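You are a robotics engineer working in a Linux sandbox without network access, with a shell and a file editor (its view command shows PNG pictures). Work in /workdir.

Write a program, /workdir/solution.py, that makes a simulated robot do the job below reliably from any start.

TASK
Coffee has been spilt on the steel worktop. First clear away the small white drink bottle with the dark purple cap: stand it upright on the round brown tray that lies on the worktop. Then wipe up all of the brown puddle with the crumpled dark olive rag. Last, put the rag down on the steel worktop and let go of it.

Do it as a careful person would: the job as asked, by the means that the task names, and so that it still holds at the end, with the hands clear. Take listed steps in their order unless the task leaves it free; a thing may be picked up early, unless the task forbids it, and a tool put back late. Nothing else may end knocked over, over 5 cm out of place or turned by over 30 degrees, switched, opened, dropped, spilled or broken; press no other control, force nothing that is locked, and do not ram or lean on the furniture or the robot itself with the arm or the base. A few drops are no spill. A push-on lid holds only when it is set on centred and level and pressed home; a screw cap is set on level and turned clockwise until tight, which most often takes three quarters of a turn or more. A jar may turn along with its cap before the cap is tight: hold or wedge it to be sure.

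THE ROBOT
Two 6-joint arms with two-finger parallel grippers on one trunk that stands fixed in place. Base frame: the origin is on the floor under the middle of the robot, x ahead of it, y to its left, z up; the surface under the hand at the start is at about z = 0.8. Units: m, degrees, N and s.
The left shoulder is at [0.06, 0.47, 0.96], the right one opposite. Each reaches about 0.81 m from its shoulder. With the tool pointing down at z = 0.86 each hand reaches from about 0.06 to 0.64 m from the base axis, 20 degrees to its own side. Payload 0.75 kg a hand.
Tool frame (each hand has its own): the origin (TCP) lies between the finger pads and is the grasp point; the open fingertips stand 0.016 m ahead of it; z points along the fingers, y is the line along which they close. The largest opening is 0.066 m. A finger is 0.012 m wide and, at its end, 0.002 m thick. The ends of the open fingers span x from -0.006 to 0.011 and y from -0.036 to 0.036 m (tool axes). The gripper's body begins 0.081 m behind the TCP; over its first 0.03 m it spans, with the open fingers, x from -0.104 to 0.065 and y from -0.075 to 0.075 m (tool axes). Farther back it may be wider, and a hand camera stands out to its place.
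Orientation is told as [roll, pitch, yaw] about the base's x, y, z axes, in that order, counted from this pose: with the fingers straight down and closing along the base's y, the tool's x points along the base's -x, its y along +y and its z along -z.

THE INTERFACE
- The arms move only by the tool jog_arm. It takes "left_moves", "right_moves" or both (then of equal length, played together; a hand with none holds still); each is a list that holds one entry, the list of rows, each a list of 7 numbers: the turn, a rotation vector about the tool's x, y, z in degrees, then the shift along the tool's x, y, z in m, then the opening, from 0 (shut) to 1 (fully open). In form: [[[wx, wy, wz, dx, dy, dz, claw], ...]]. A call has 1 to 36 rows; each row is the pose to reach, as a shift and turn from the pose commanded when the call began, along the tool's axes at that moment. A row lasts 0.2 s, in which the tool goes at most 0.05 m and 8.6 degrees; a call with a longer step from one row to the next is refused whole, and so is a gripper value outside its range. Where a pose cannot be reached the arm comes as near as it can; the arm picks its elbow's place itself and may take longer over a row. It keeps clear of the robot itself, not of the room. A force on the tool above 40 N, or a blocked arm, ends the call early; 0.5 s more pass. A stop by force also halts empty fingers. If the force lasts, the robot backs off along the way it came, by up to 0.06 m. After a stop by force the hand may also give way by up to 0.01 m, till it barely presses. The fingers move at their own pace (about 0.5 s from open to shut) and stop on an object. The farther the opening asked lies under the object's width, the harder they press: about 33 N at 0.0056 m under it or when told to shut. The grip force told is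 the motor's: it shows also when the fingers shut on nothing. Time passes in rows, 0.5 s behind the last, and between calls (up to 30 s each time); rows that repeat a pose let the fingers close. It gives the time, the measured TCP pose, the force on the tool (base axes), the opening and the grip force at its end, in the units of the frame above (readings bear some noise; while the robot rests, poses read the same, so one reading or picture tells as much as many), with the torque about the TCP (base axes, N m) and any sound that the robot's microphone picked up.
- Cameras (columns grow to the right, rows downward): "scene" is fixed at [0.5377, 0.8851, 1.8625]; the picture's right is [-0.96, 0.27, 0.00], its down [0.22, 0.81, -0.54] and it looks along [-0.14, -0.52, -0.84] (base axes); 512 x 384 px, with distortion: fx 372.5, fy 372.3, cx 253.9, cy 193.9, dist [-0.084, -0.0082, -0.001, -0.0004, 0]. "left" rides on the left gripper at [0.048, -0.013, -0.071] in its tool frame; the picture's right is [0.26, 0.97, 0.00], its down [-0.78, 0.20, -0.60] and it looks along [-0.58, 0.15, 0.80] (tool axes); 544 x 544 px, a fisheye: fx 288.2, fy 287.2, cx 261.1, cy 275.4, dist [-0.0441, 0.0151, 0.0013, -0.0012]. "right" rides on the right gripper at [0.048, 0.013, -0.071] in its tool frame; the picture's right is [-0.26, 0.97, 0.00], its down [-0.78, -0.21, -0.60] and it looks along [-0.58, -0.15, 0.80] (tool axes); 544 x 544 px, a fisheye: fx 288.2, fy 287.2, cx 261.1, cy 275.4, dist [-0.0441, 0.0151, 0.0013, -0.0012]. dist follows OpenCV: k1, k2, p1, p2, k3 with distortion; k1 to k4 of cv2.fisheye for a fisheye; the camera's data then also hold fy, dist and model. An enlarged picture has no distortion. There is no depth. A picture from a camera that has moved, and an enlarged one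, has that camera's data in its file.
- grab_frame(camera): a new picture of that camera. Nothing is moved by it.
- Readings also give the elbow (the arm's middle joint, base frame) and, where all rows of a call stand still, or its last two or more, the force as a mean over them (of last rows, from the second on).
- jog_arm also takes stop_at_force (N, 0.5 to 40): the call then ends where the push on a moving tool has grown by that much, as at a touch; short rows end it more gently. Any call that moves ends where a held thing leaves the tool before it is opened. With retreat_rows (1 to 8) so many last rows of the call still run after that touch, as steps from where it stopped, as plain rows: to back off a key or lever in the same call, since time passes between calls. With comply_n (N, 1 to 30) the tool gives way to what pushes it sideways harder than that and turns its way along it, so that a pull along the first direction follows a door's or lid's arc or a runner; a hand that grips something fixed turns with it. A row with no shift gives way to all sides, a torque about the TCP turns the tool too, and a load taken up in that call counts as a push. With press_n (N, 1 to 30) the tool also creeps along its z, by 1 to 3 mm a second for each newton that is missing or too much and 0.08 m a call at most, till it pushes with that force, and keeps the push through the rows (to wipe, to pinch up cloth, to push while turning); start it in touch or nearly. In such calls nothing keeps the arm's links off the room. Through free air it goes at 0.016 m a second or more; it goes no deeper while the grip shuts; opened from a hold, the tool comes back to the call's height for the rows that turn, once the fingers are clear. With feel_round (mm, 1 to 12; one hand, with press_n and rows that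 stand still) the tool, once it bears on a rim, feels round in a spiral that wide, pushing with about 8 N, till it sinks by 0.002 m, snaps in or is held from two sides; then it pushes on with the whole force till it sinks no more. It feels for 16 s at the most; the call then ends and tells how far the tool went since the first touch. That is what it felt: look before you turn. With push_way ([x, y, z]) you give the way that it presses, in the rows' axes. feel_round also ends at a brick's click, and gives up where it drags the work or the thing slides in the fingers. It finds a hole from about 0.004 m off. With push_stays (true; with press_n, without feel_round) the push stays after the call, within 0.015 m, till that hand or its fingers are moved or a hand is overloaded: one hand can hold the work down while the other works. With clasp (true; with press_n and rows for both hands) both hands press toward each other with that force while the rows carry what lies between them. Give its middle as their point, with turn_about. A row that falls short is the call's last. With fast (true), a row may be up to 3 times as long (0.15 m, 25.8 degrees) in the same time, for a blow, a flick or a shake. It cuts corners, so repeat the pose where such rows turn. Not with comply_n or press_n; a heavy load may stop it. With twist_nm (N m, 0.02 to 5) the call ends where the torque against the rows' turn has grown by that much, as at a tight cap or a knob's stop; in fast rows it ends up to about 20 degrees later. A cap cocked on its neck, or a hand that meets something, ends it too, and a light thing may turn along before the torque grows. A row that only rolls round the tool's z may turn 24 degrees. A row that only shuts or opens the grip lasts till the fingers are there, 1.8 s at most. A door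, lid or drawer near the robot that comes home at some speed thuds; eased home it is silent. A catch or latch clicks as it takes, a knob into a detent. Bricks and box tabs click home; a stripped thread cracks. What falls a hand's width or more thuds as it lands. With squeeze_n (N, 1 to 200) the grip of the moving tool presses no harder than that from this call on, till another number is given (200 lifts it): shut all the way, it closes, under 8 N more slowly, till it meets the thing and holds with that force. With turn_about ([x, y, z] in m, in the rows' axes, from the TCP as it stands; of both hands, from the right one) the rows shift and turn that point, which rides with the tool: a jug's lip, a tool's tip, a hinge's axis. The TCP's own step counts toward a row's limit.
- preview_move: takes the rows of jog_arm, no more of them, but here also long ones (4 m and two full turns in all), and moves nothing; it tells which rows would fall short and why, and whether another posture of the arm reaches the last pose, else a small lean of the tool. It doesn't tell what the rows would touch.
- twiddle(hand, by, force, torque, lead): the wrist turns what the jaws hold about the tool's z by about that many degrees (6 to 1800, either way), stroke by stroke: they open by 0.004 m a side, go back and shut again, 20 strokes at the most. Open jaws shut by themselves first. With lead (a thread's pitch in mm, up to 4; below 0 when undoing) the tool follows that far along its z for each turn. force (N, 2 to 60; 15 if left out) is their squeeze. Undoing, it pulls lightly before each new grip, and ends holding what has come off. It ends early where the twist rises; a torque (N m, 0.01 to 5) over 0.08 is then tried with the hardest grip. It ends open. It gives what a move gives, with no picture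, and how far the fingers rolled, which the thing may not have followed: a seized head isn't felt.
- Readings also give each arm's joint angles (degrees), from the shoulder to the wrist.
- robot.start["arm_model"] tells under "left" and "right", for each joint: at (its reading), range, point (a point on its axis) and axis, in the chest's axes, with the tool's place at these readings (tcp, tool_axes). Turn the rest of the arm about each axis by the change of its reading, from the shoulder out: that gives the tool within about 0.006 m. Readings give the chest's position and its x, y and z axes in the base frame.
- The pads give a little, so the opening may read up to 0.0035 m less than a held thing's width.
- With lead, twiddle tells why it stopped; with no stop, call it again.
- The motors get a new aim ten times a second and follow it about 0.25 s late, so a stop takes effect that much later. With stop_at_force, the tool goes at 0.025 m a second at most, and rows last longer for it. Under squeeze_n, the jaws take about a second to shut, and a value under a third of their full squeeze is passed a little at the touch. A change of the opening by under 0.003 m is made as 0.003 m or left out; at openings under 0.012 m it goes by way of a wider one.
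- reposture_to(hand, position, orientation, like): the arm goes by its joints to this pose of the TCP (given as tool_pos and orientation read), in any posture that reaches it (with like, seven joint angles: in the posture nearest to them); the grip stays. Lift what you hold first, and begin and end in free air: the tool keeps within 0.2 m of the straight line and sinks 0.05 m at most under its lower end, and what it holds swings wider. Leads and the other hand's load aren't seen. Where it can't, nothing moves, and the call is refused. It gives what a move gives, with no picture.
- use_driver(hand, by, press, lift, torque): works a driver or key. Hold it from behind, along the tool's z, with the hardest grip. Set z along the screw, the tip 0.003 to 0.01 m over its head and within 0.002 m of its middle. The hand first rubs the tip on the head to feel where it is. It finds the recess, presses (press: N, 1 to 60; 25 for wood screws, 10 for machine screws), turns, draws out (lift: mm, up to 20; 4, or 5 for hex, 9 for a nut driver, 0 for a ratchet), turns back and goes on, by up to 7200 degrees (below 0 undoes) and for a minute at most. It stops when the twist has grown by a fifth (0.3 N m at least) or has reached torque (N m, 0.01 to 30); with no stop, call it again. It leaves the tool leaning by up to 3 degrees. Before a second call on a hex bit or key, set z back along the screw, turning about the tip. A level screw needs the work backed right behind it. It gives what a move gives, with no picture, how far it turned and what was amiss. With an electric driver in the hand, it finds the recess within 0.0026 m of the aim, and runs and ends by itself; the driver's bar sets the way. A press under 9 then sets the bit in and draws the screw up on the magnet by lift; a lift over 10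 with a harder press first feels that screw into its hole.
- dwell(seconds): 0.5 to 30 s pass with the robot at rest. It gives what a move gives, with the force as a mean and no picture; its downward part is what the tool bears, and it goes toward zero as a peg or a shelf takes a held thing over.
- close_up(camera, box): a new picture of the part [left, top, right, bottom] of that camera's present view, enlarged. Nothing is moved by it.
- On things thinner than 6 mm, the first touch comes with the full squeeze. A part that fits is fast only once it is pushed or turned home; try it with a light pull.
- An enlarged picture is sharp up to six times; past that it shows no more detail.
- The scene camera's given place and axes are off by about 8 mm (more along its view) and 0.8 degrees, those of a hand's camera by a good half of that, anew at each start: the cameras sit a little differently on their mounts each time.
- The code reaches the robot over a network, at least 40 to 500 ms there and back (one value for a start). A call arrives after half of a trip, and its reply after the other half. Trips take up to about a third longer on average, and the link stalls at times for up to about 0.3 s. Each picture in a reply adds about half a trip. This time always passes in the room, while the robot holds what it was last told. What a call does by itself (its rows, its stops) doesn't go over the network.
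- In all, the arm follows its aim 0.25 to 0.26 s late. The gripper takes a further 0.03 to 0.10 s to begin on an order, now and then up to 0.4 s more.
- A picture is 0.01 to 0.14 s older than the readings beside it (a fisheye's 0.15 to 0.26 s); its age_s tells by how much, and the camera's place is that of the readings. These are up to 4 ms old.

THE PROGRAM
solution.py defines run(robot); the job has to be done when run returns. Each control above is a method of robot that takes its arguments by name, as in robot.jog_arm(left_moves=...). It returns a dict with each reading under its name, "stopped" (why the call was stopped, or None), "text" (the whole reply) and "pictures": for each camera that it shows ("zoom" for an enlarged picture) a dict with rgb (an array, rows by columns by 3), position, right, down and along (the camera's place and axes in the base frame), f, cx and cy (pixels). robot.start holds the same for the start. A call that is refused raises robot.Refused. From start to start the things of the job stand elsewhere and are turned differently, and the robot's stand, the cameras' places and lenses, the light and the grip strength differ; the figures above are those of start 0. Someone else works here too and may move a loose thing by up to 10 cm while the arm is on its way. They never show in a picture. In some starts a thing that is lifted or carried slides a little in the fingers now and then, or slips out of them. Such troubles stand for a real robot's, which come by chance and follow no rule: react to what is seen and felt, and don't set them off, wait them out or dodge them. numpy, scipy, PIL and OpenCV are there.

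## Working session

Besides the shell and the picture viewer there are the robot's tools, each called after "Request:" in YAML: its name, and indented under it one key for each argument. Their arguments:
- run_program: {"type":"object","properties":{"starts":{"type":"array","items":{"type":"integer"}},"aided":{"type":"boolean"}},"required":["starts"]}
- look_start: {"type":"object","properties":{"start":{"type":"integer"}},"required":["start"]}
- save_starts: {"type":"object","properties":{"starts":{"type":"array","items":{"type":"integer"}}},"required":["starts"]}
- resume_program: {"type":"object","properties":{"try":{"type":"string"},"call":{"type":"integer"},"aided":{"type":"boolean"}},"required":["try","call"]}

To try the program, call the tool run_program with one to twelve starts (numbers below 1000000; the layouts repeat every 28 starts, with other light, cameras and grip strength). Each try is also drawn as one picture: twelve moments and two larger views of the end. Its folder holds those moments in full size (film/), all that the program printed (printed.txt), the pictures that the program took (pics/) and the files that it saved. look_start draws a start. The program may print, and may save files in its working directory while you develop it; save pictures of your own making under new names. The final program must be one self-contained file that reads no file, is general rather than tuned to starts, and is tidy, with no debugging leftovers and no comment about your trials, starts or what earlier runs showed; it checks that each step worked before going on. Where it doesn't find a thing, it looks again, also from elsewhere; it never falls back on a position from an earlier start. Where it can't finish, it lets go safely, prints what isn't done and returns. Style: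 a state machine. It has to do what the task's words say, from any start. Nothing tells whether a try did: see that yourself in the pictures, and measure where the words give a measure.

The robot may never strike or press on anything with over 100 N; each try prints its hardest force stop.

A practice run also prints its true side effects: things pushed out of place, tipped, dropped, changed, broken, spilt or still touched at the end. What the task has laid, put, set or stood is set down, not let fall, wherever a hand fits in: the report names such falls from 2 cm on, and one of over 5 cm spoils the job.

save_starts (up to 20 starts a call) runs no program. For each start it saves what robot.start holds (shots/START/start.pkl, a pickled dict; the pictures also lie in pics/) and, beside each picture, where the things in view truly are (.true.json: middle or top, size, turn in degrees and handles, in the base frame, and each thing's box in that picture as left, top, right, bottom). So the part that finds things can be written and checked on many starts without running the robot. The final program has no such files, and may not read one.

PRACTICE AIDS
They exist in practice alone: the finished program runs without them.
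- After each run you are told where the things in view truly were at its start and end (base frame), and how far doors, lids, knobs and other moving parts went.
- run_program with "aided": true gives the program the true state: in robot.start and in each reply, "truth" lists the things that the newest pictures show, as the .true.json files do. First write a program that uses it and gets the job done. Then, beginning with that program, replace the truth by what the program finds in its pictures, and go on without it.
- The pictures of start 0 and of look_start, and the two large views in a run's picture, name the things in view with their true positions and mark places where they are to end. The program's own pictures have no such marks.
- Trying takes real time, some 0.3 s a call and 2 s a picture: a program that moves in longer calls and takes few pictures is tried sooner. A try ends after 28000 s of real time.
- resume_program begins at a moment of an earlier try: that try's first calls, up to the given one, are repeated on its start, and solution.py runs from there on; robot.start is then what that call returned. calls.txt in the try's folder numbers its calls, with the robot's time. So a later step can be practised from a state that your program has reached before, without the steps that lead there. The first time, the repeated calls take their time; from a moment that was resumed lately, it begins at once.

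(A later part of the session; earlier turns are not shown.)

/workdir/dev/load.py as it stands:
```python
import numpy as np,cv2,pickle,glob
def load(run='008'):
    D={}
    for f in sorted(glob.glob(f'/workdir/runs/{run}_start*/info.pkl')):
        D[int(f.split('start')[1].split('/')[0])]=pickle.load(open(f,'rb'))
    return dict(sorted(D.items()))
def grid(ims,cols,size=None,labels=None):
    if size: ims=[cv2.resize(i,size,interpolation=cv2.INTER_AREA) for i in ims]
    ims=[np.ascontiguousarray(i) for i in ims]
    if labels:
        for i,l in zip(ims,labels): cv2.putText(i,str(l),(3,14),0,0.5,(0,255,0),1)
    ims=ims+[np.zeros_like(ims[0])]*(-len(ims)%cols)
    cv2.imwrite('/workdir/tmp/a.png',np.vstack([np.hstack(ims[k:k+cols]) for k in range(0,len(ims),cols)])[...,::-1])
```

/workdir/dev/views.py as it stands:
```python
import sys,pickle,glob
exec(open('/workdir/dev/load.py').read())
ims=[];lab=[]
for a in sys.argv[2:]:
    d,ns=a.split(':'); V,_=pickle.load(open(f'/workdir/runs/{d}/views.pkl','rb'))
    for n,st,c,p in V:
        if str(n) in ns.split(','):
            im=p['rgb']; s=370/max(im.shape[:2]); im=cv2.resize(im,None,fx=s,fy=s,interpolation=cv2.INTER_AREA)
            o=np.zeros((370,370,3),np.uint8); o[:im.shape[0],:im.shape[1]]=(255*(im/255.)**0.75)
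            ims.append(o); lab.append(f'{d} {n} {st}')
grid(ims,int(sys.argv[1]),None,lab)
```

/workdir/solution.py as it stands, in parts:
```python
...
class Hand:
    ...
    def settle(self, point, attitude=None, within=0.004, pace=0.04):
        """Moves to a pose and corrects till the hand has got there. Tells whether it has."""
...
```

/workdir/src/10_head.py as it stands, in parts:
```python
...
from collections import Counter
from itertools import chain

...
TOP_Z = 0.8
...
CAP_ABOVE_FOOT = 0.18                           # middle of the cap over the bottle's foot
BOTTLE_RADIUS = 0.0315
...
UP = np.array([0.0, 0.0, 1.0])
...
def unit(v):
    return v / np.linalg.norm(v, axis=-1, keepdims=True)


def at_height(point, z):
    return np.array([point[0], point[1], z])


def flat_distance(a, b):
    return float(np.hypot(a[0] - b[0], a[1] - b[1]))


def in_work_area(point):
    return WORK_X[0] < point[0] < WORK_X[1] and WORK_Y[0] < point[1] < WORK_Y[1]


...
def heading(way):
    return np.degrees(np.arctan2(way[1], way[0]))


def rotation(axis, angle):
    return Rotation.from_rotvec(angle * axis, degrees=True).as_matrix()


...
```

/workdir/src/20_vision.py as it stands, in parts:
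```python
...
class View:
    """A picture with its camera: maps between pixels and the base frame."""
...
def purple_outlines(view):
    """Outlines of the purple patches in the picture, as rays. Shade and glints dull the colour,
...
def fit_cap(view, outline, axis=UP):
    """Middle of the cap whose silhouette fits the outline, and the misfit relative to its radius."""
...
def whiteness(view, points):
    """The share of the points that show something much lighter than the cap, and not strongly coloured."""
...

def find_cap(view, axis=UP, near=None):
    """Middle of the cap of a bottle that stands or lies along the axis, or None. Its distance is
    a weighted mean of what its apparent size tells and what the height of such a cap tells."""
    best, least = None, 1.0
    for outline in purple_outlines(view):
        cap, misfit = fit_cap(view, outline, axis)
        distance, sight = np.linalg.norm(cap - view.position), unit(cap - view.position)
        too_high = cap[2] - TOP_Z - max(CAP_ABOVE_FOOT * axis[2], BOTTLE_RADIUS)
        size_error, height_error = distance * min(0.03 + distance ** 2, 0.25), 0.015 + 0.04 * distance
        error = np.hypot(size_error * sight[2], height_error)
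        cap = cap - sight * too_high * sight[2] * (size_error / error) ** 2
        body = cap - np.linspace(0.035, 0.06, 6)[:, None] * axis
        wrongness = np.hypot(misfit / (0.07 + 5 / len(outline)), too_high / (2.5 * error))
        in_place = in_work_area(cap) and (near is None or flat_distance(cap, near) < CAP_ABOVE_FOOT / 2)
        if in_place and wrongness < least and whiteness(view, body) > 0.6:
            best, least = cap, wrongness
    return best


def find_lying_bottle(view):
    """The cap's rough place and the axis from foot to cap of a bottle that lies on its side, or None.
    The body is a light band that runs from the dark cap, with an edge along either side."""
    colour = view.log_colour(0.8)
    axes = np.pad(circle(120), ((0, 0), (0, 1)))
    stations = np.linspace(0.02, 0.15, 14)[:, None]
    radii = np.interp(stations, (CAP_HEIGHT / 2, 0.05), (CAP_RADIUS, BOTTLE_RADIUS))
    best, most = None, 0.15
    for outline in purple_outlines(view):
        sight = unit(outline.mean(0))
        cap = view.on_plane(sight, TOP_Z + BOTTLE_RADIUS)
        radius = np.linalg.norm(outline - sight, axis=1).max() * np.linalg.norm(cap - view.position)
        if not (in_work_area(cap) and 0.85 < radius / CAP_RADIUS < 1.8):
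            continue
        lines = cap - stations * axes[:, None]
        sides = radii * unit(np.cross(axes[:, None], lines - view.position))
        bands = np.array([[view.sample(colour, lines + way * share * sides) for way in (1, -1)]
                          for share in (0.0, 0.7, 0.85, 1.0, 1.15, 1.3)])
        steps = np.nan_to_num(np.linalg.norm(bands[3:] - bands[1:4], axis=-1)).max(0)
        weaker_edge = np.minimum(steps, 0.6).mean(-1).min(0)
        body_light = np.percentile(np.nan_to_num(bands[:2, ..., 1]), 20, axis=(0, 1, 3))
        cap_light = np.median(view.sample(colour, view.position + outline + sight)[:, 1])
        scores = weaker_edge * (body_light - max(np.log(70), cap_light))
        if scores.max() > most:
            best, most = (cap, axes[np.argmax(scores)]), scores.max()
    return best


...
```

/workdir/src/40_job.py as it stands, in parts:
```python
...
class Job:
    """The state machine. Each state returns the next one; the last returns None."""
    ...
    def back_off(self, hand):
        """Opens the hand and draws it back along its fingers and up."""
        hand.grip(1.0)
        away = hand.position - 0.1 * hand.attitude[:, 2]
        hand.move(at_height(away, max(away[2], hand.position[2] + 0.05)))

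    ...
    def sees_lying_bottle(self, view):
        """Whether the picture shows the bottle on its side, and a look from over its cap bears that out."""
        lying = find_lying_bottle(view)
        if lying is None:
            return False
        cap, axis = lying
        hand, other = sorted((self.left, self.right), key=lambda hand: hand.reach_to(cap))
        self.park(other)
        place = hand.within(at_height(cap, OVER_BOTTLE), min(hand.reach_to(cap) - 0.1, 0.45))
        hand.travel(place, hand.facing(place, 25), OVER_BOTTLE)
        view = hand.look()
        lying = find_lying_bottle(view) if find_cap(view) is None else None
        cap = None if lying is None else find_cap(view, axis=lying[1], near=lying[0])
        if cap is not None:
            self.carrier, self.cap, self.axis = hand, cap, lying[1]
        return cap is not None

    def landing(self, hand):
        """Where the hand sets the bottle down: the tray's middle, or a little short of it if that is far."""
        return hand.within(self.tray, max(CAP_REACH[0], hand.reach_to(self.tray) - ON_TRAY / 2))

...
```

View /workdir/runs/033_start70/film.png

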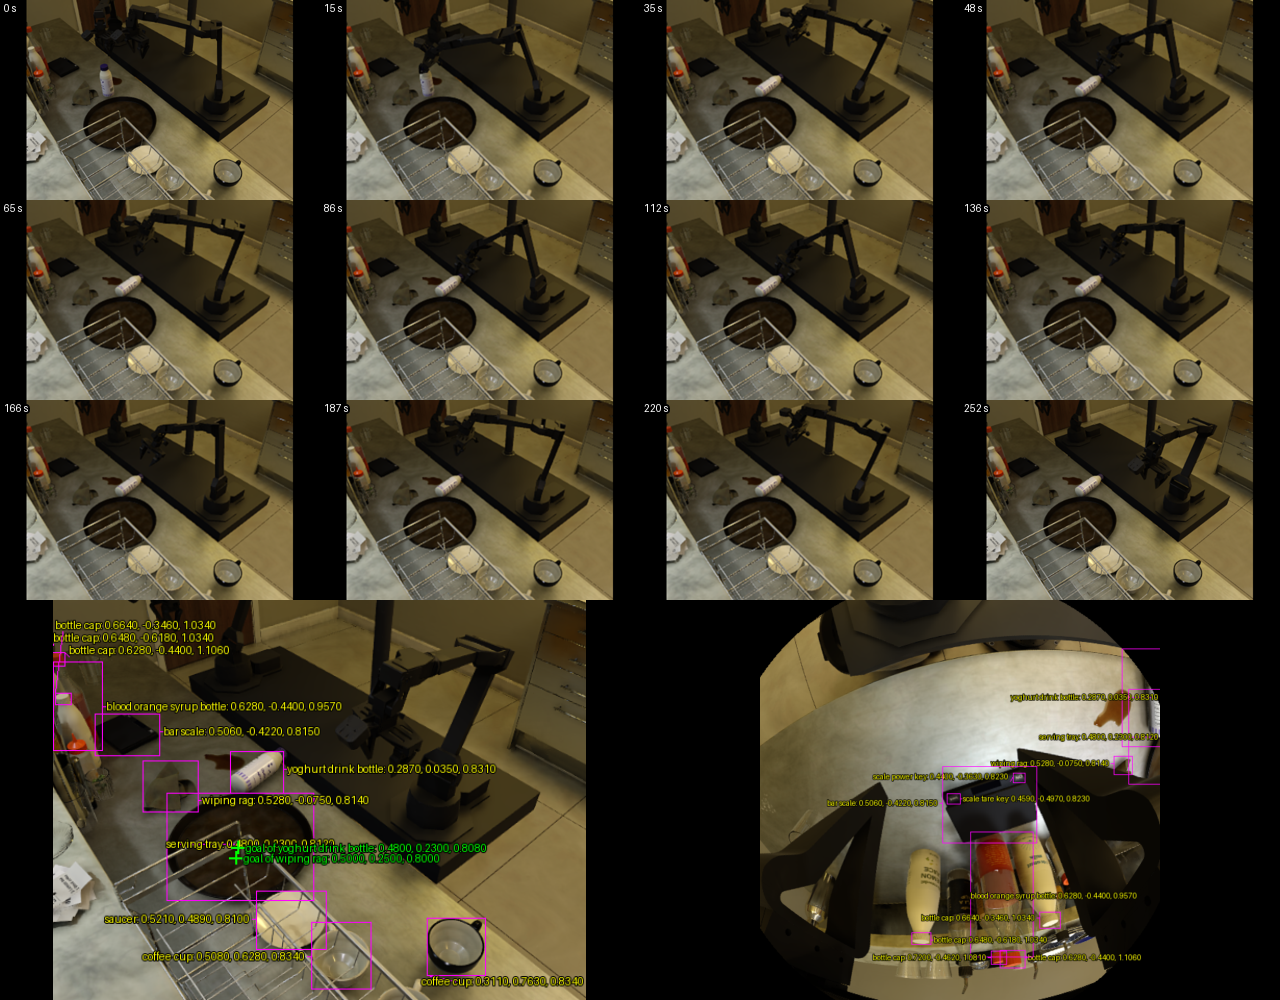

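```bash
cd /workdir; python3 dev/views.py 3 033_start72:29,32,45,60 033_start70:31,38
```

```text
(no output)
```

View /workdir/tmp/a.png

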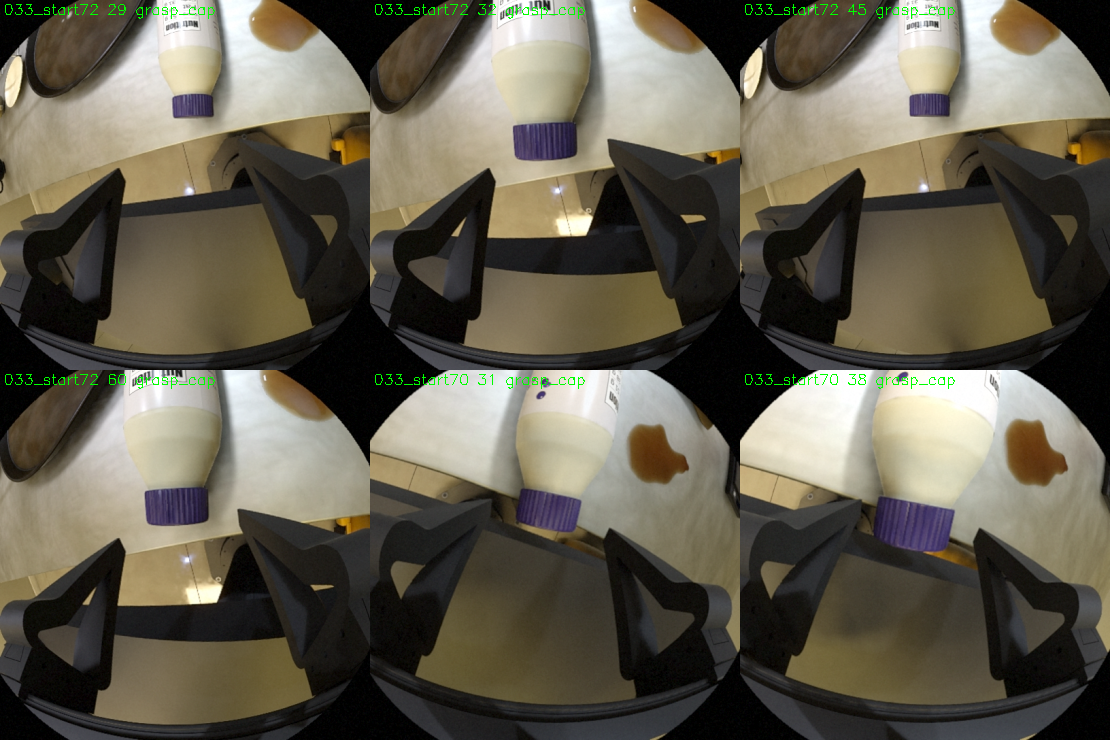

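```bash
cd /workdir; cat > dev/t_72.py <<'E'
import pickle,sys
exec(open('src/10_head.py').read()+open('src/20_vision.py').read())
views,_=pickle.load(open('runs/033_start72/views.pkl','rb'))
for n,state,cam,pic in views:
    if n in (29,32,45,58,60):
        v=View(pic,cam)
        for axis in ([-0.999,0.052,0],[-0.97,0.24,0]):
          axis=unit(np.array(axis))
          for o in purple_outlines(v):
            cap,mis=fit_cap(v,o,axis)
            d,s=np.linalg.norm(cap-v.position),unit(cap-v.position)
            th=cap[2]-TOP_Z-BOTTLE_RADIUS
            se,he=d*min(0.03+d**2,0.25),0.015+0.04*d
            body=cap-np.linspace(0.035,0.06,6)[:,None]*axis
            if len(o)>80: print(n,axis.round(2),len(o),cap.round(3),'mis %.3f/%.3f'%(mis,0.07+5/len(o)),'th %.3f/%.3f'%(th,2.5*np.hypot(se*s[2],he)),whiteness(v,body))
E
python3 dev/t_72.py
```

```text
29 [-1.    0.05  0.  ] 82 [-0.007  0.422  0.917] mis 0.163/0.131 th 0.086/0.110 0.0
29 [-1.    0.05  0.  ] 171 [ 0.279 -0.006  0.816] mis 0.084/0.099 th -0.015/0.068 1.0
29 [-1.    0.05  0.  ] 189 [0.154 0.126 0.986] mis 0.260/0.096 th 0.155/0.059 1.0
29 [-1.    0.05  0.  ] 173 [ 0.279 -0.006  0.819] mis 0.087/0.099 th -0.013/0.067 1.0
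29 [-1.    0.05  0.  ] 178 [ 0.278 -0.008  0.824] mis 0.089/0.098 th -0.007/0.066 1.0
29 [-0.97  0.24  0.  ] 82 [-0.015  0.436  0.915] mis 0.181/0.131 th 0.083/0.113 0.0
29 [-0.97  0.24  0.  ] 171 [ 0.279 -0.006  0.818] mis 0.018/0.099 th -0.014/0.067 1.0
29 [-0.97  0.24  0.  ] 189 [0.151 0.131 0.986] mis 0.290/0.096 th 0.154/0.060 1.0
29 [-0.97  0.24  0.  ] 173 [ 0.279 -0.007  0.82 ] mis 0.019/0.099 th -0.011/0.067 1.0
29 [-0.97  0.24  0.  ] 178 [ 0.278 -0.008  0.825] mis 0.022/0.098 th -0.006/0.065 1.0
32 [-1.    0.05  0.  ] 110 [-0.065  0.35   0.847] mis 0.113/0.115 th 0.016/0.109 0.0
32 [-1.    0.05  0.  ] 263 [ 0.281 -0.006  0.822] mis 0.089/0.089 th -0.010/0.053 1.0
32 [-1.    0.05  0.  ] 159 [0.106 0.164 0.897] mis 0.160/0.101 th 0.066/0.067 0.0
32 [-1.    0.05  0.  ] 94 [0.09  0.291 0.873] mis 0.286/0.123 th 0.041/0.085 0.0
32 [-1.    0.05  0.  ] 268 [ 0.281 -0.007  0.823] mis 0.093/0.089 th -0.008/0.052 1.0
32 [-1.    0.05  0.  ] 102 [0.105 0.26  0.879] mis 0.199/0.119 th 0.047/0.079 0.0
32 [-1.    0.05  0.  ] 268 [ 0.281 -0.007  0.825] mis 0.089/0.089 th -0.007/0.052 1.0
32 [-0.97  0.24  0.  ] 110 [-0.067  0.353  0.847] mis 0.115/0.115 th 0.015/0.110 0.0
32 [-0.97  0.24  0.  ] 263 [ 0.281 -0.006  0.822] mis 0.019/0.089 th -0.010/0.053 1.0
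32 [-0.97  0.24  0.  ] 159 [0.102 0.168 0.897] mis 0.159/0.101 th 0.065/0.068 0.0
32 [-0.97  0.24  0.  ] 94 [0.082 0.304 0.87 ] mis 0.310/0.123 th 0.038/0.088 0.0
32 [-0.97  0.24  0.  ] 268 [ 0.281 -0.007  0.824] mis 0.017/0.089 th -0.008/0.052 1.0
32 [-0.97  0.24  0.  ] 102 [0.1   0.269 0.876] mis 0.224/0.119 th 0.045/0.081 0.0
32 [-0.97  0.24  0.  ] 268 [ 0.281 -0.008  0.825] mis 0.021/0.089 th -0.007/0.052 1.0
45 [-1.    0.05  0.  ] 168 [ 0.279 -0.006  0.816] mis 0.087/0.100 th -0.016/0.069 1.0
45 [-1.    0.05  0.  ] 170 [ 0.279 -0.006  0.818] mis 0.082/0.099 th -0.013/0.068 1.0
45 [-1.    0.05  0.  ] 175 [ 0.278 -0.008  0.824] mis 0.088/0.099 th -0.007/0.066 1.0
45 [-0.97  0.24  0.  ] 168 [ 0.279 -0.006  0.817] mis 0.018/0.100 th -0.015/0.069 1.0
45 [-0.97  0.24  0.  ] 170 [ 0.279 -0.007  0.82 ] mis 0.020/0.099 th -0.012/0.068 1.0
45 [-0.97  0.24  0.  ] 175 [ 0.278 -0.008  0.825] mis 0.023/0.099 th -0.006/0.066 1.0
58 [-1.    0.05  0.  ] 168 [ 0.28  -0.006  0.815] mis 0.082/0.100 th -0.017/0.069 1.0
58 [-1.    0.05  0.  ] 116 [-0.007  0.299  0.963] mis 0.209/0.113 th 0.131/0.087 0.0
58 [-1.    0.05  0.  ] 100 [0.066 0.278 0.938] mis 0.174/0.120 th 0.106/0.085 0.0
58 [-1.    0.05  0.  ] 172 [ 0.279 -0.007  0.818] mis 0.085/0.099 th -0.013/0.068 1.0
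58 [-1.    0.05  0.  ] 176 [ 0.278 -0.008  0.824] mis 0.086/0.098 th -0.007/0.066 1.0
58 [-0.97  0.24  0.  ] 168 [ 0.279 -0.006  0.816] mis 0.018/0.100 th -0.015/0.068 1.0
58 [-0.97  0.24  0.  ] 116 [-0.005  0.297  0.963] mis 0.189/0.113 th 0.131/0.087 0.0
58 [-0.97  0.24  0.  ] 100 [0.062 0.285 0.936] mis 0.201/0.120 th 0.104/0.086 0.0
58 [-0.97  0.24  0.  ] 172 [ 0.279 -0.007  0.82 ] mis 0.019/0.099 th -0.011/0.067 1.0
58 [-0.97  0.24  0.  ] 176 [ 0.278 -0.009  0.825] mis 0.023/0.098 th -0.006/0.066 1.0
60 [-1.    0.05  0.  ] 264 [ 0.281 -0.007  0.822] mis 0.091/0.089 th -0.009/0.053 1.0
60 [-1.    0.05  0.  ] 172 [0.092 0.178 0.897] mis 0.181/0.099 th 0.066/0.069 0.0
60 [-1.    0.05  0.  ] 86 [ 0.068 -0.011  0.411] mis 0.370/0.128 th -0.421/0.346 0.0
60 [-1.    0.05  0.  ] 266 [ 0.282 -0.007  0.823] mis 0.090/0.089 th -0.009/0.052 1.0
60 [-1.    0.05  0.  ] 271 [ 0.281 -0.008  0.825] mis 0.090/0.088 th -0.007/0.052 1.0
60 [-0.97  0.24  0.  ] 264 [ 0.282 -0.007  0.822] mis 0.017/0.089 th -0.009/0.053 1.0
60 [-0.97  0.24  0.  ] 172 [0.086 0.185 0.895] mis 0.198/0.099 th 0.064/0.071 0.0
60 [-0.97  0.24  0.  ] 86 [ 0.067 -0.01   0.41 ] mis 0.364/0.128 th -0.421/0.346 0.0
60 [-0.97  0.24  0.  ] 266 [ 0.282 -0.007  0.823] mis 0.016/0.089 th -0.008/0.052 1.0
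60 [-0.97  0.24  0.  ] 271 [ 0.282 -0.008  0.825] mis 0.015/0.088 th -0.006/0.052 1.0
```

```bash
cd /workdir; cat dev/lyingset.py dev/t_lying2.py
```

```text
import sys,pickle,glob,re,json
import numpy as np,cv2
def dataset(runs):
    out=[]
    for d in sorted(sum([glob.glob(f'/workdir/runs/{r}*') for r in runs],[])):
        try: V,_=pickle.load(open(d+'/views.pkl','rb'))
        except Exception: continue
        T=open(d+'/trace.txt').read(); last=None
        for n,st,c,p in V:
            m=re.search(rf"\n  {n} grab_frame .*?'yogh', (\[.*?\]), (\d+)",T)
            if m: last=(np.array(eval(m[1])),int(m[2]))
            if c=='scene' or st!='find_bottle' or last is None: continue
            out.append((d.split('/')[-1],n,c,p,last[0],last[1]>60,bool(m)))
    for f in sorted(glob.glob('/workdir/runs/027_start113/pics/*.png')):
        n=int(f.split('/')[-1][:3]); c=f.split('_')[-1][:-4]
        if c=='scene' or n<28 or 32<n<86: continue
        p=json.load(open(f[:-4]+'.json')); p['rgb']=cv2.imread(f)[...,::-1]
        out.append(('027_start113',n,c,p,np.array([0.516,-0.163,0.834] if n<60 else [0.473,-0.214,0.832]),True,True))
    return out
import sys
exec(open('/workdir/dev/load.py').read()); exec(open('/workdir/dev/lyingset.py').read())
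exec(open('/workdir/src/10_head.py').read()+open('/workdir/src/20_vision.py').read().replace("#SCORE","; global MOST; MOST=most"))
from multiprocessing import Pool
D=dataset(sys.argv[1].split(','))
def job(i):
    global MOST; MOST=0
    d,n,c,p,mid,lying,inview=D[i]; v=View(p,c); r=find_lying_bottle(v)
    return r,MOST
with Pool(8) as P: R=P.map(job,range(len(D)))
ims=[];lab=[];cnt=Counter();good=[]
for (d,n,c,p,mid,lying,inview),(r,s) in zip(D,R):
    err=None if r is None else flat_distance(r[0]-0.087*r[1],mid)
    kind=('lying' if lying else 'upright', 'none' if r is None else 'ok' if err<0.045 and lying else 'wrong'); cnt[kind]+=1
    if kind==('lying','ok'): good.append(s)
    if kind not in(('lying','ok'),('upright','none')) and (lying or len(sys.argv)>2):
        v=View(p,c); im=np.ascontiguousarray(np.uint8(255*(v.rgb/255.)**0.8))
        if r is not None: a,b=v.project([r[0],r[0]-0.18*r[1]]).astype(int); cv2.line(im,tuple(map(int,a)),tuple(map(int,b)),(255,0,0),2)
        ims.append(cv2.resize(im,(300,300),interpolation=cv2.INTER_AREA)); lab.append(f'{d} {n} {kind[1]} {s:.2f}')
print(cnt,np.round(sorted(good),2)); print(lab)
if ims: grid(ims[:30],6,None,lab[:30])
```

```bash
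cd /workdir; python3 - <<'E'
p='src/20_vision.py'; s=open(p).read()
old=s[s.index('def find_cap(view'):s.index('def find_lying_bottle(view)')]
new='''def rate_cap(view, outline, axis):
    """Middle of the cap with this outline, and how ill it fits a bottle along the axis (over 1: not at all).
    Its distance is a weighted mean of what its apparent size tells and what the height of such a cap tells."""
    cap, misfit = fit_cap(view, outline, axis)
    distance, sight = np.linalg.norm(cap - view.position), unit(cap - view.position)
    too_high = cap[2] - TOP_Z - max(CAP_ABOVE_FOOT * axis[2], BOTTLE_RADIUS)
    size_error, height_error = distance * min(0.03 + distance ** 2, 0.25), 0.015 + 0.04 * distance
    error = np.hypot(size_error * sight[2], height_error)
    cap = cap - sight * too_high * sight[2] * (size_error / error) ** 2
    if not in_work_area(cap) or whiteness(view, cap - np.linspace(0.035, 0.06, 6)[:, None] * axis) <= 0.6:
        return cap, np.inf
    return cap, np.hypot(misfit / (0.07 + 5 / len(outline)), too_high / (2.5 * error))


def find_cap(view, axis=UP, near=None):
    """The middle of the bottle's cap and the bottle's axis from foot to cap; the first is None if no cap is seen.
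    A level axis is turned to what fits the cap's silhouette best."""
    axes = [UP] if axis is UP else [rotation(UP, angle) @ axis for angle in range(-15, 16, 5)]
    best, least = (None, axis), 1.0
    for outline, axis in product(purple_outlines(view), axes):
        cap, wrongness = rate_cap(view, outline, axis)
        if wrongness < least and (near is None or flat_distance(cap, near) < CAP_ABOVE_FOOT / 2):
            best, least = (cap, axis), wrongness
    return best


'''
open('tmp/vision_try.py','w').write(s.replace(old,new))
E
cat > dev/t_axis.py <<'E'
import sys,pickle,glob,re
from itertools import product
exec(open('src/10_head.py').read()+open('tmp/vision_try.py').read())
from multiprocessing import Pool
J=[]
for d in sorted(glob.glob('runs/02[23]*')+glob.glob('runs/03[123]*')):
    try: V,_=pickle.load(open(d+'/views.pkl','rb'))
    except Exception: continue
    T=open(d+'/trace.txt').read()
    ms=list(re.finditer(r"\n  (\d+) grab_frame .*?'yogh', (\[.*?\]), (\d+).*\n     find_cap None\n     find_lying_bottle (\[\[.*\]\])\n     find_cap (\[.*\])\n== grasp_cap\n(?:  \d+ t.*\n)+  (\d+) grab",T))
    for m in ms[:2]:
        P={n:(c,p) for n,st,c,p in V}
        J.append((d,int(m[1]),np.array(eval(m[2])),m[3],np.array(eval(m[4])),P[int(m[1])],P[int(m[6])]))
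def job(j):
    d,n,mid,tilt,(cap,axis),(c,p),(c2,p2)=j
    a,ax=find_cap(View(p,c),axis,cap); b,bx=find_cap(View(p2,c2),ax,cap); e,ex=find_cap(View(p2,c2),bx,cap)
    true=heading((b if b is not None else cap)-mid)
    w=lambda x:round((heading(x)-true+180)%360-180)
    return f"{d} {n} tilt {tilt} band {w(axis)} far {w(ax)} {a is not None} near {w(bx)} {w(ex)} {b is not None}"
with Pool(8) as P: print("\n".join(P.map(job,J)))
E
time python3 dev/t_axis.py
```

```text
runs/023_start62 33 tilt 90 band 11 far 6 True near 11 11 True
runs/023_start67 28 tilt 90 band -13 far -3 True near -8 -8 True
runs/023_start70 27 tilt 90 band -3 far 2 True near -3 -3 True
runs/023_start73 29 tilt 90 band -10 far 0 True near -5 -5 True
runs/023_start74 27 tilt 90 band -5 far 5 True near 0 0 True
runs/023_start75 31 tilt 90 band -4 far -9 True near -4 -4 True
runs/023_start76 29 tilt 90 band -3 far -8 True near -3 -3 True
runs/023_start77 26 tilt 90 band 8 far 3 True near 3 3 True
runs/031_start93 36 tilt 90 band 4 far 9 True near 4 4 True
runs/031_start93 72 tilt 90 band 10 far 5 True near 5 5 True
runs/032_start56 53 tilt 90 band 2 far -3 True near -3 -3 True
runs/032_start62 30 tilt 90 band 11 far 6 True near 6 6 True
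runs/032_start64 25 tilt 102 band 5 far -5 True near -5 -5 True
runs/033_start70 24 tilt 90 band -11 far -6 True near -6 -6 True
runs/033_start70 46 tilt 90 band -11 far -6 True near -6 -6 True
runs/033_start72 26 tilt 90 band 8 far -2 True near -2 -2 True
runs/033_start72 42 tilt 90 band 11 far 1 True near -4 -4 True
real	0m4.460s
user	0m7.553s
sys	0m0.518s
```

```bash
cd /workdir; python3 - <<'E'
p='src/20_vision.py'; s=open(p).read()
old=s[s.index('def find_cap(view'):s.index('def find_lying_bottle(view)')]
new='''def best_cap(view, axes, near=None):
    """Middle of the cap that fits best on a bottle along one of the axes, and that axis; or None twice.
    Its distance is a weighted mean of what its apparent size tells and what the height of such a cap tells."""
    best, least = (None, None), 1.0
    for outline, axis in product(purple_outlines(view), axes):
        cap, misfit = fit_cap(view, outline, axis)
        distance, sight = np.linalg.norm(cap - view.position), unit(cap - view.position)
        too_high = cap[2] - TOP_Z - max(CAP_ABOVE_FOOT * axis[2], BOTTLE_RADIUS)
        size_error, height_error = distance * min(0.03 + distance ** 2, 0.25), 0.015 + 0.04 * distance
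        error = np.hypot(size_error * sight[2], height_error)
        cap = cap - sight * too_high * sight[2] * (size_error / error) ** 2
        body = cap - np.linspace(0.035, 0.06, 6)[:, None] * axis
        wrongness = np.hypot(misfit / (0.07 + 5 / len(outline)), too_high / (2.5 * error))
        in_place = in_work_area(cap) and (near is None or flat_distance(cap, near) < CAP_ABOVE_FOOT / 2)
        if in_place and wrongness < least and whiteness(view, body) > 0.6:
            best, least = (cap, axis), wrongness
    return best


def find_cap(view, axis=UP, near=None):
    """Middle of the cap of a bottle that stands or lies along the axis, or None."""
    return best_cap(view, [axis], near)[0]


'''
s=s.replace(old,new)
s=s.replace('"""The cap\'s rough place and the axis from foot to cap of a bottle that lies on its side, or None.','"""The rough place of the cap and the rough axis from foot to cap of a bottle on its side, or None.')
open(p,'w').write(s)
p='src/10_head.py'; s=open(p).read()
s=s.replace('from itertools import chain','from itertools import chain, product'); open(p,'w').write(s)
p='src/40_job.py'; s=open(p).read()
old=s[s.index('        cap = None if lying is None else find_cap(view, axis=lying[1]'):s.index('    def landing(self, hand):')]
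new='''        if lying is None:
            return False
        cap, axis = best_cap(view, [rotation(UP, angle) @ lying[1] for angle in range(-15, 16, 3)], near=lying[0])
        if cap is not None:
            self.carrier, self.cap, self.axis = hand, cap, axis
        return cap is not None

'''
s=s.replace(old,new); open(p,'w').write(s)
E
cat > dev/topple.py <<'E'
# dev: the robot itself first pushes the bottle over with a lifted, tilted release (needs aided)
_carry0, _toppled = Job.carry_bottle, False
def _carry1(self):
    global _toppled
    if _toppled: return _carry0(self)
    _toppled = True
    hand = self.carrier
    rng = np.random.default_rng(int(abs(self.robot.start["left_tool_pos"][0]) * 1e4) + SEED)
    truth = {x["name"][:4]: np.array(x["centre"]) for x in self.robot.start["truth"] if "centre" in x}
    a = heading(truth["wipi"] - truth["yogh"]) + rng.uniform(-45, 25) if rng.random() < RAG_SHARE else rng.uniform(-130, 160)
    way = np.array([np.cos(np.radians(a)), np.sin(np.radians(a)), 0]); hinge = np.cross(UP, way)
    print("tip", round(a))
    # lift, bring inward where the arm can turn, tilt about the cap, go back till the foot is at its old place, let go
    p0, a0 = hand.position, hand.attitude
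    inward = unit(at_height(hand.shoulder - p0, 0))
    back = max(0.0, -(way @ inward)) * 0.08 * inward
    hand.settle(p0 + 0.04 * UP, within=0.01, pace=0.02)
    hand.settle(p0 + 0.04 * UP + back, within=0.01, pace=0.02)
    R = rotation(hinge, 36)
    hand.settle(p0 + 0.012 * UP + back + 0.08 * way, R @ a0, within=0.01, pace=0.02)
    self.back_off(hand)
    return self.find_bottle
_carry1.__name__ = "carry_bottle"
Job.carry_bottle = _carry1
SEED, RAG_SHARE = 2, 0.6
E
cat src/*.py dev/nostart.py dev/trace.py > solution.py; python3 -m py_compile solution.py; sed -n 10,22p runs/027_start113/calls.txt | cut -c1-200
```

```text
10 16.9 s grab_frame
11 18.9 s jog_arm
12 19.1 s grab_frame
13 21.5 s jog_arm
14 22.5 s jog_arm
15 24.2 s jog_arm
16 25.8 s jog_arm
17 28.0 s jog_arm
18 30.4 s jog_arm
19 31.4 s jog_arm
20 33.1 s jog_arm
21 35.7 s jog_arm
22 36.0 s grab_frame
```

Request:
resume_program:
  try: "027_start113"
  call: 17
  aided: true

```text
start 113: the program ran to its end; ended at 416 s after 190 calls; force stops 2, the hardest at 40 N; side effects: none; picture: runs/034_start113/film.png
truly, at the start (base frame, m): yoghurt drink bottle middle [0.442, -0.053, 0.893], turned 101.0 degrees; serving tray middle [0.53, 0.18, 0.812], turned -90.0 degrees; wiping rag middle [0.578, -0.125, 0.814], its own corners [[0.513, -0.073, 0.802], [0.602, -0.043, 0.802], [0.583, -0.036, 0.804], [0.509, -0.235, 0.811]], 31% lying open; steel worktop top [0.55, 0.2, 0.8], turned -90.0 degrees; bottle cap middle [0.442, -0.053, 0.98], turned 101.0 degrees; scale power key middle [0.49, -0.413, 0.823], slid to -0.0 (shut 0.0, open 0.002); saucer middle [0.571, 0.439, 0.81], turned -90.0 degrees; mint sprig middle [0.723, -0.233, 0.837], turned -90.0 degrees;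 ribbed glass middle [0.723, -0.233, 0.836], turned -90.0 degrees; bottle cap middle [0.736, -0.303, 0.949], turned -110.0 degrees
truly, at the end (base frame, m): yoghurt drink bottle middle [0.49, 0.204, 0.898], turned 53.0 degrees; serving tray middle [0.53, 0.18, 0.812], turned -90.0 degrees; wiping rag middle [0.569, -0.134, 0.815], its own corners [[0.535, -0.118, 0.802], [0.535, -0.051, 0.802], [0.555, -0.049, 0.802], [0.532, -0.156, 0.802]], 28% lying open; steel worktop top [0.55, 0.2, 0.8], turned -90.0 degrees; scale power key middle [0.49, -0.413, 0.823], slid to -0.0 (shut 0.0, open 0.002); bottle cap middle [0.49, 0.204, 0.985], turned 53.0 degrees; scale tare key middle [0.509, -0.547, 0.823], slid to -0.0 (shut 0.0, open 0.002); coffee cup middle [0.361, 0.713, 0.834], turned -178.0 degrees; bar scale middle [0.556, -0.472, 0.815], turned -82.0 degrees; bottle cap middle [0.678, -0.49, 1.106], turned 20.0 degrees; coffee cup middle [0.558, 0.578, 0.834], turned -117.0 degrees; saucer middle [0.571, 0.439, 0.81], turned -90.0 degrees; blood orange syrup bottle middle [0.678, -0.49, 0.957], turned 20.0 degrees
truly, parts that move: scale power key slides from 0 (shut) to 2 (open) mm: -0 at the start, -0 to -0 on the way, -0 at the end; scale tare key slides from 0 (shut) to 2 (open) mm: -0 at the start, -0 to -0 on the way, -0 at the end; right middle cupboard door turns from 0 (shut) to 108 (open) degrees: 0 at the start, 0 to 0 on the way, 0 at the end
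STOP 96 carry_bottle stopped in row 2 (left hand): the force on the tool passed its limit at 40 N (the readings
STOP 98 carry_bottle stopped in row 5 (left hand): the held thing left the tool; the commanded pose is now the 
STOP 125 carry_bottle stopped in row 2 (left hand): the force on the tool passed its limit at 40 N (the readings
Done: the bottle stands on the tray, the puddle is wiped up, the rag is put down.
find_bott@2 grasp_cap@8 raise_bot@24 stand_bot@35 recover_b@38 find_bott@43 grasp_cap@50 raise_bot@60 stand_bot@70 recover_b@73 find_bott@78 locate_tr@82 choose_ca@83 hover_by_@83 grasp_cap@85 carry_bot@91 recover_b@98 find_bott@101 locate_tr@104 choose_ca@105 hover_by_@105 choose_ca@107 hover_by_@107 grasp_cap@109 carry_bot@121 set_bottl@134 check_bot@140 find_spil@144 locate_ra@146 pinch_rag@150 wipe@162 put_rag_d@173 check_wor@182 t 416.2
```

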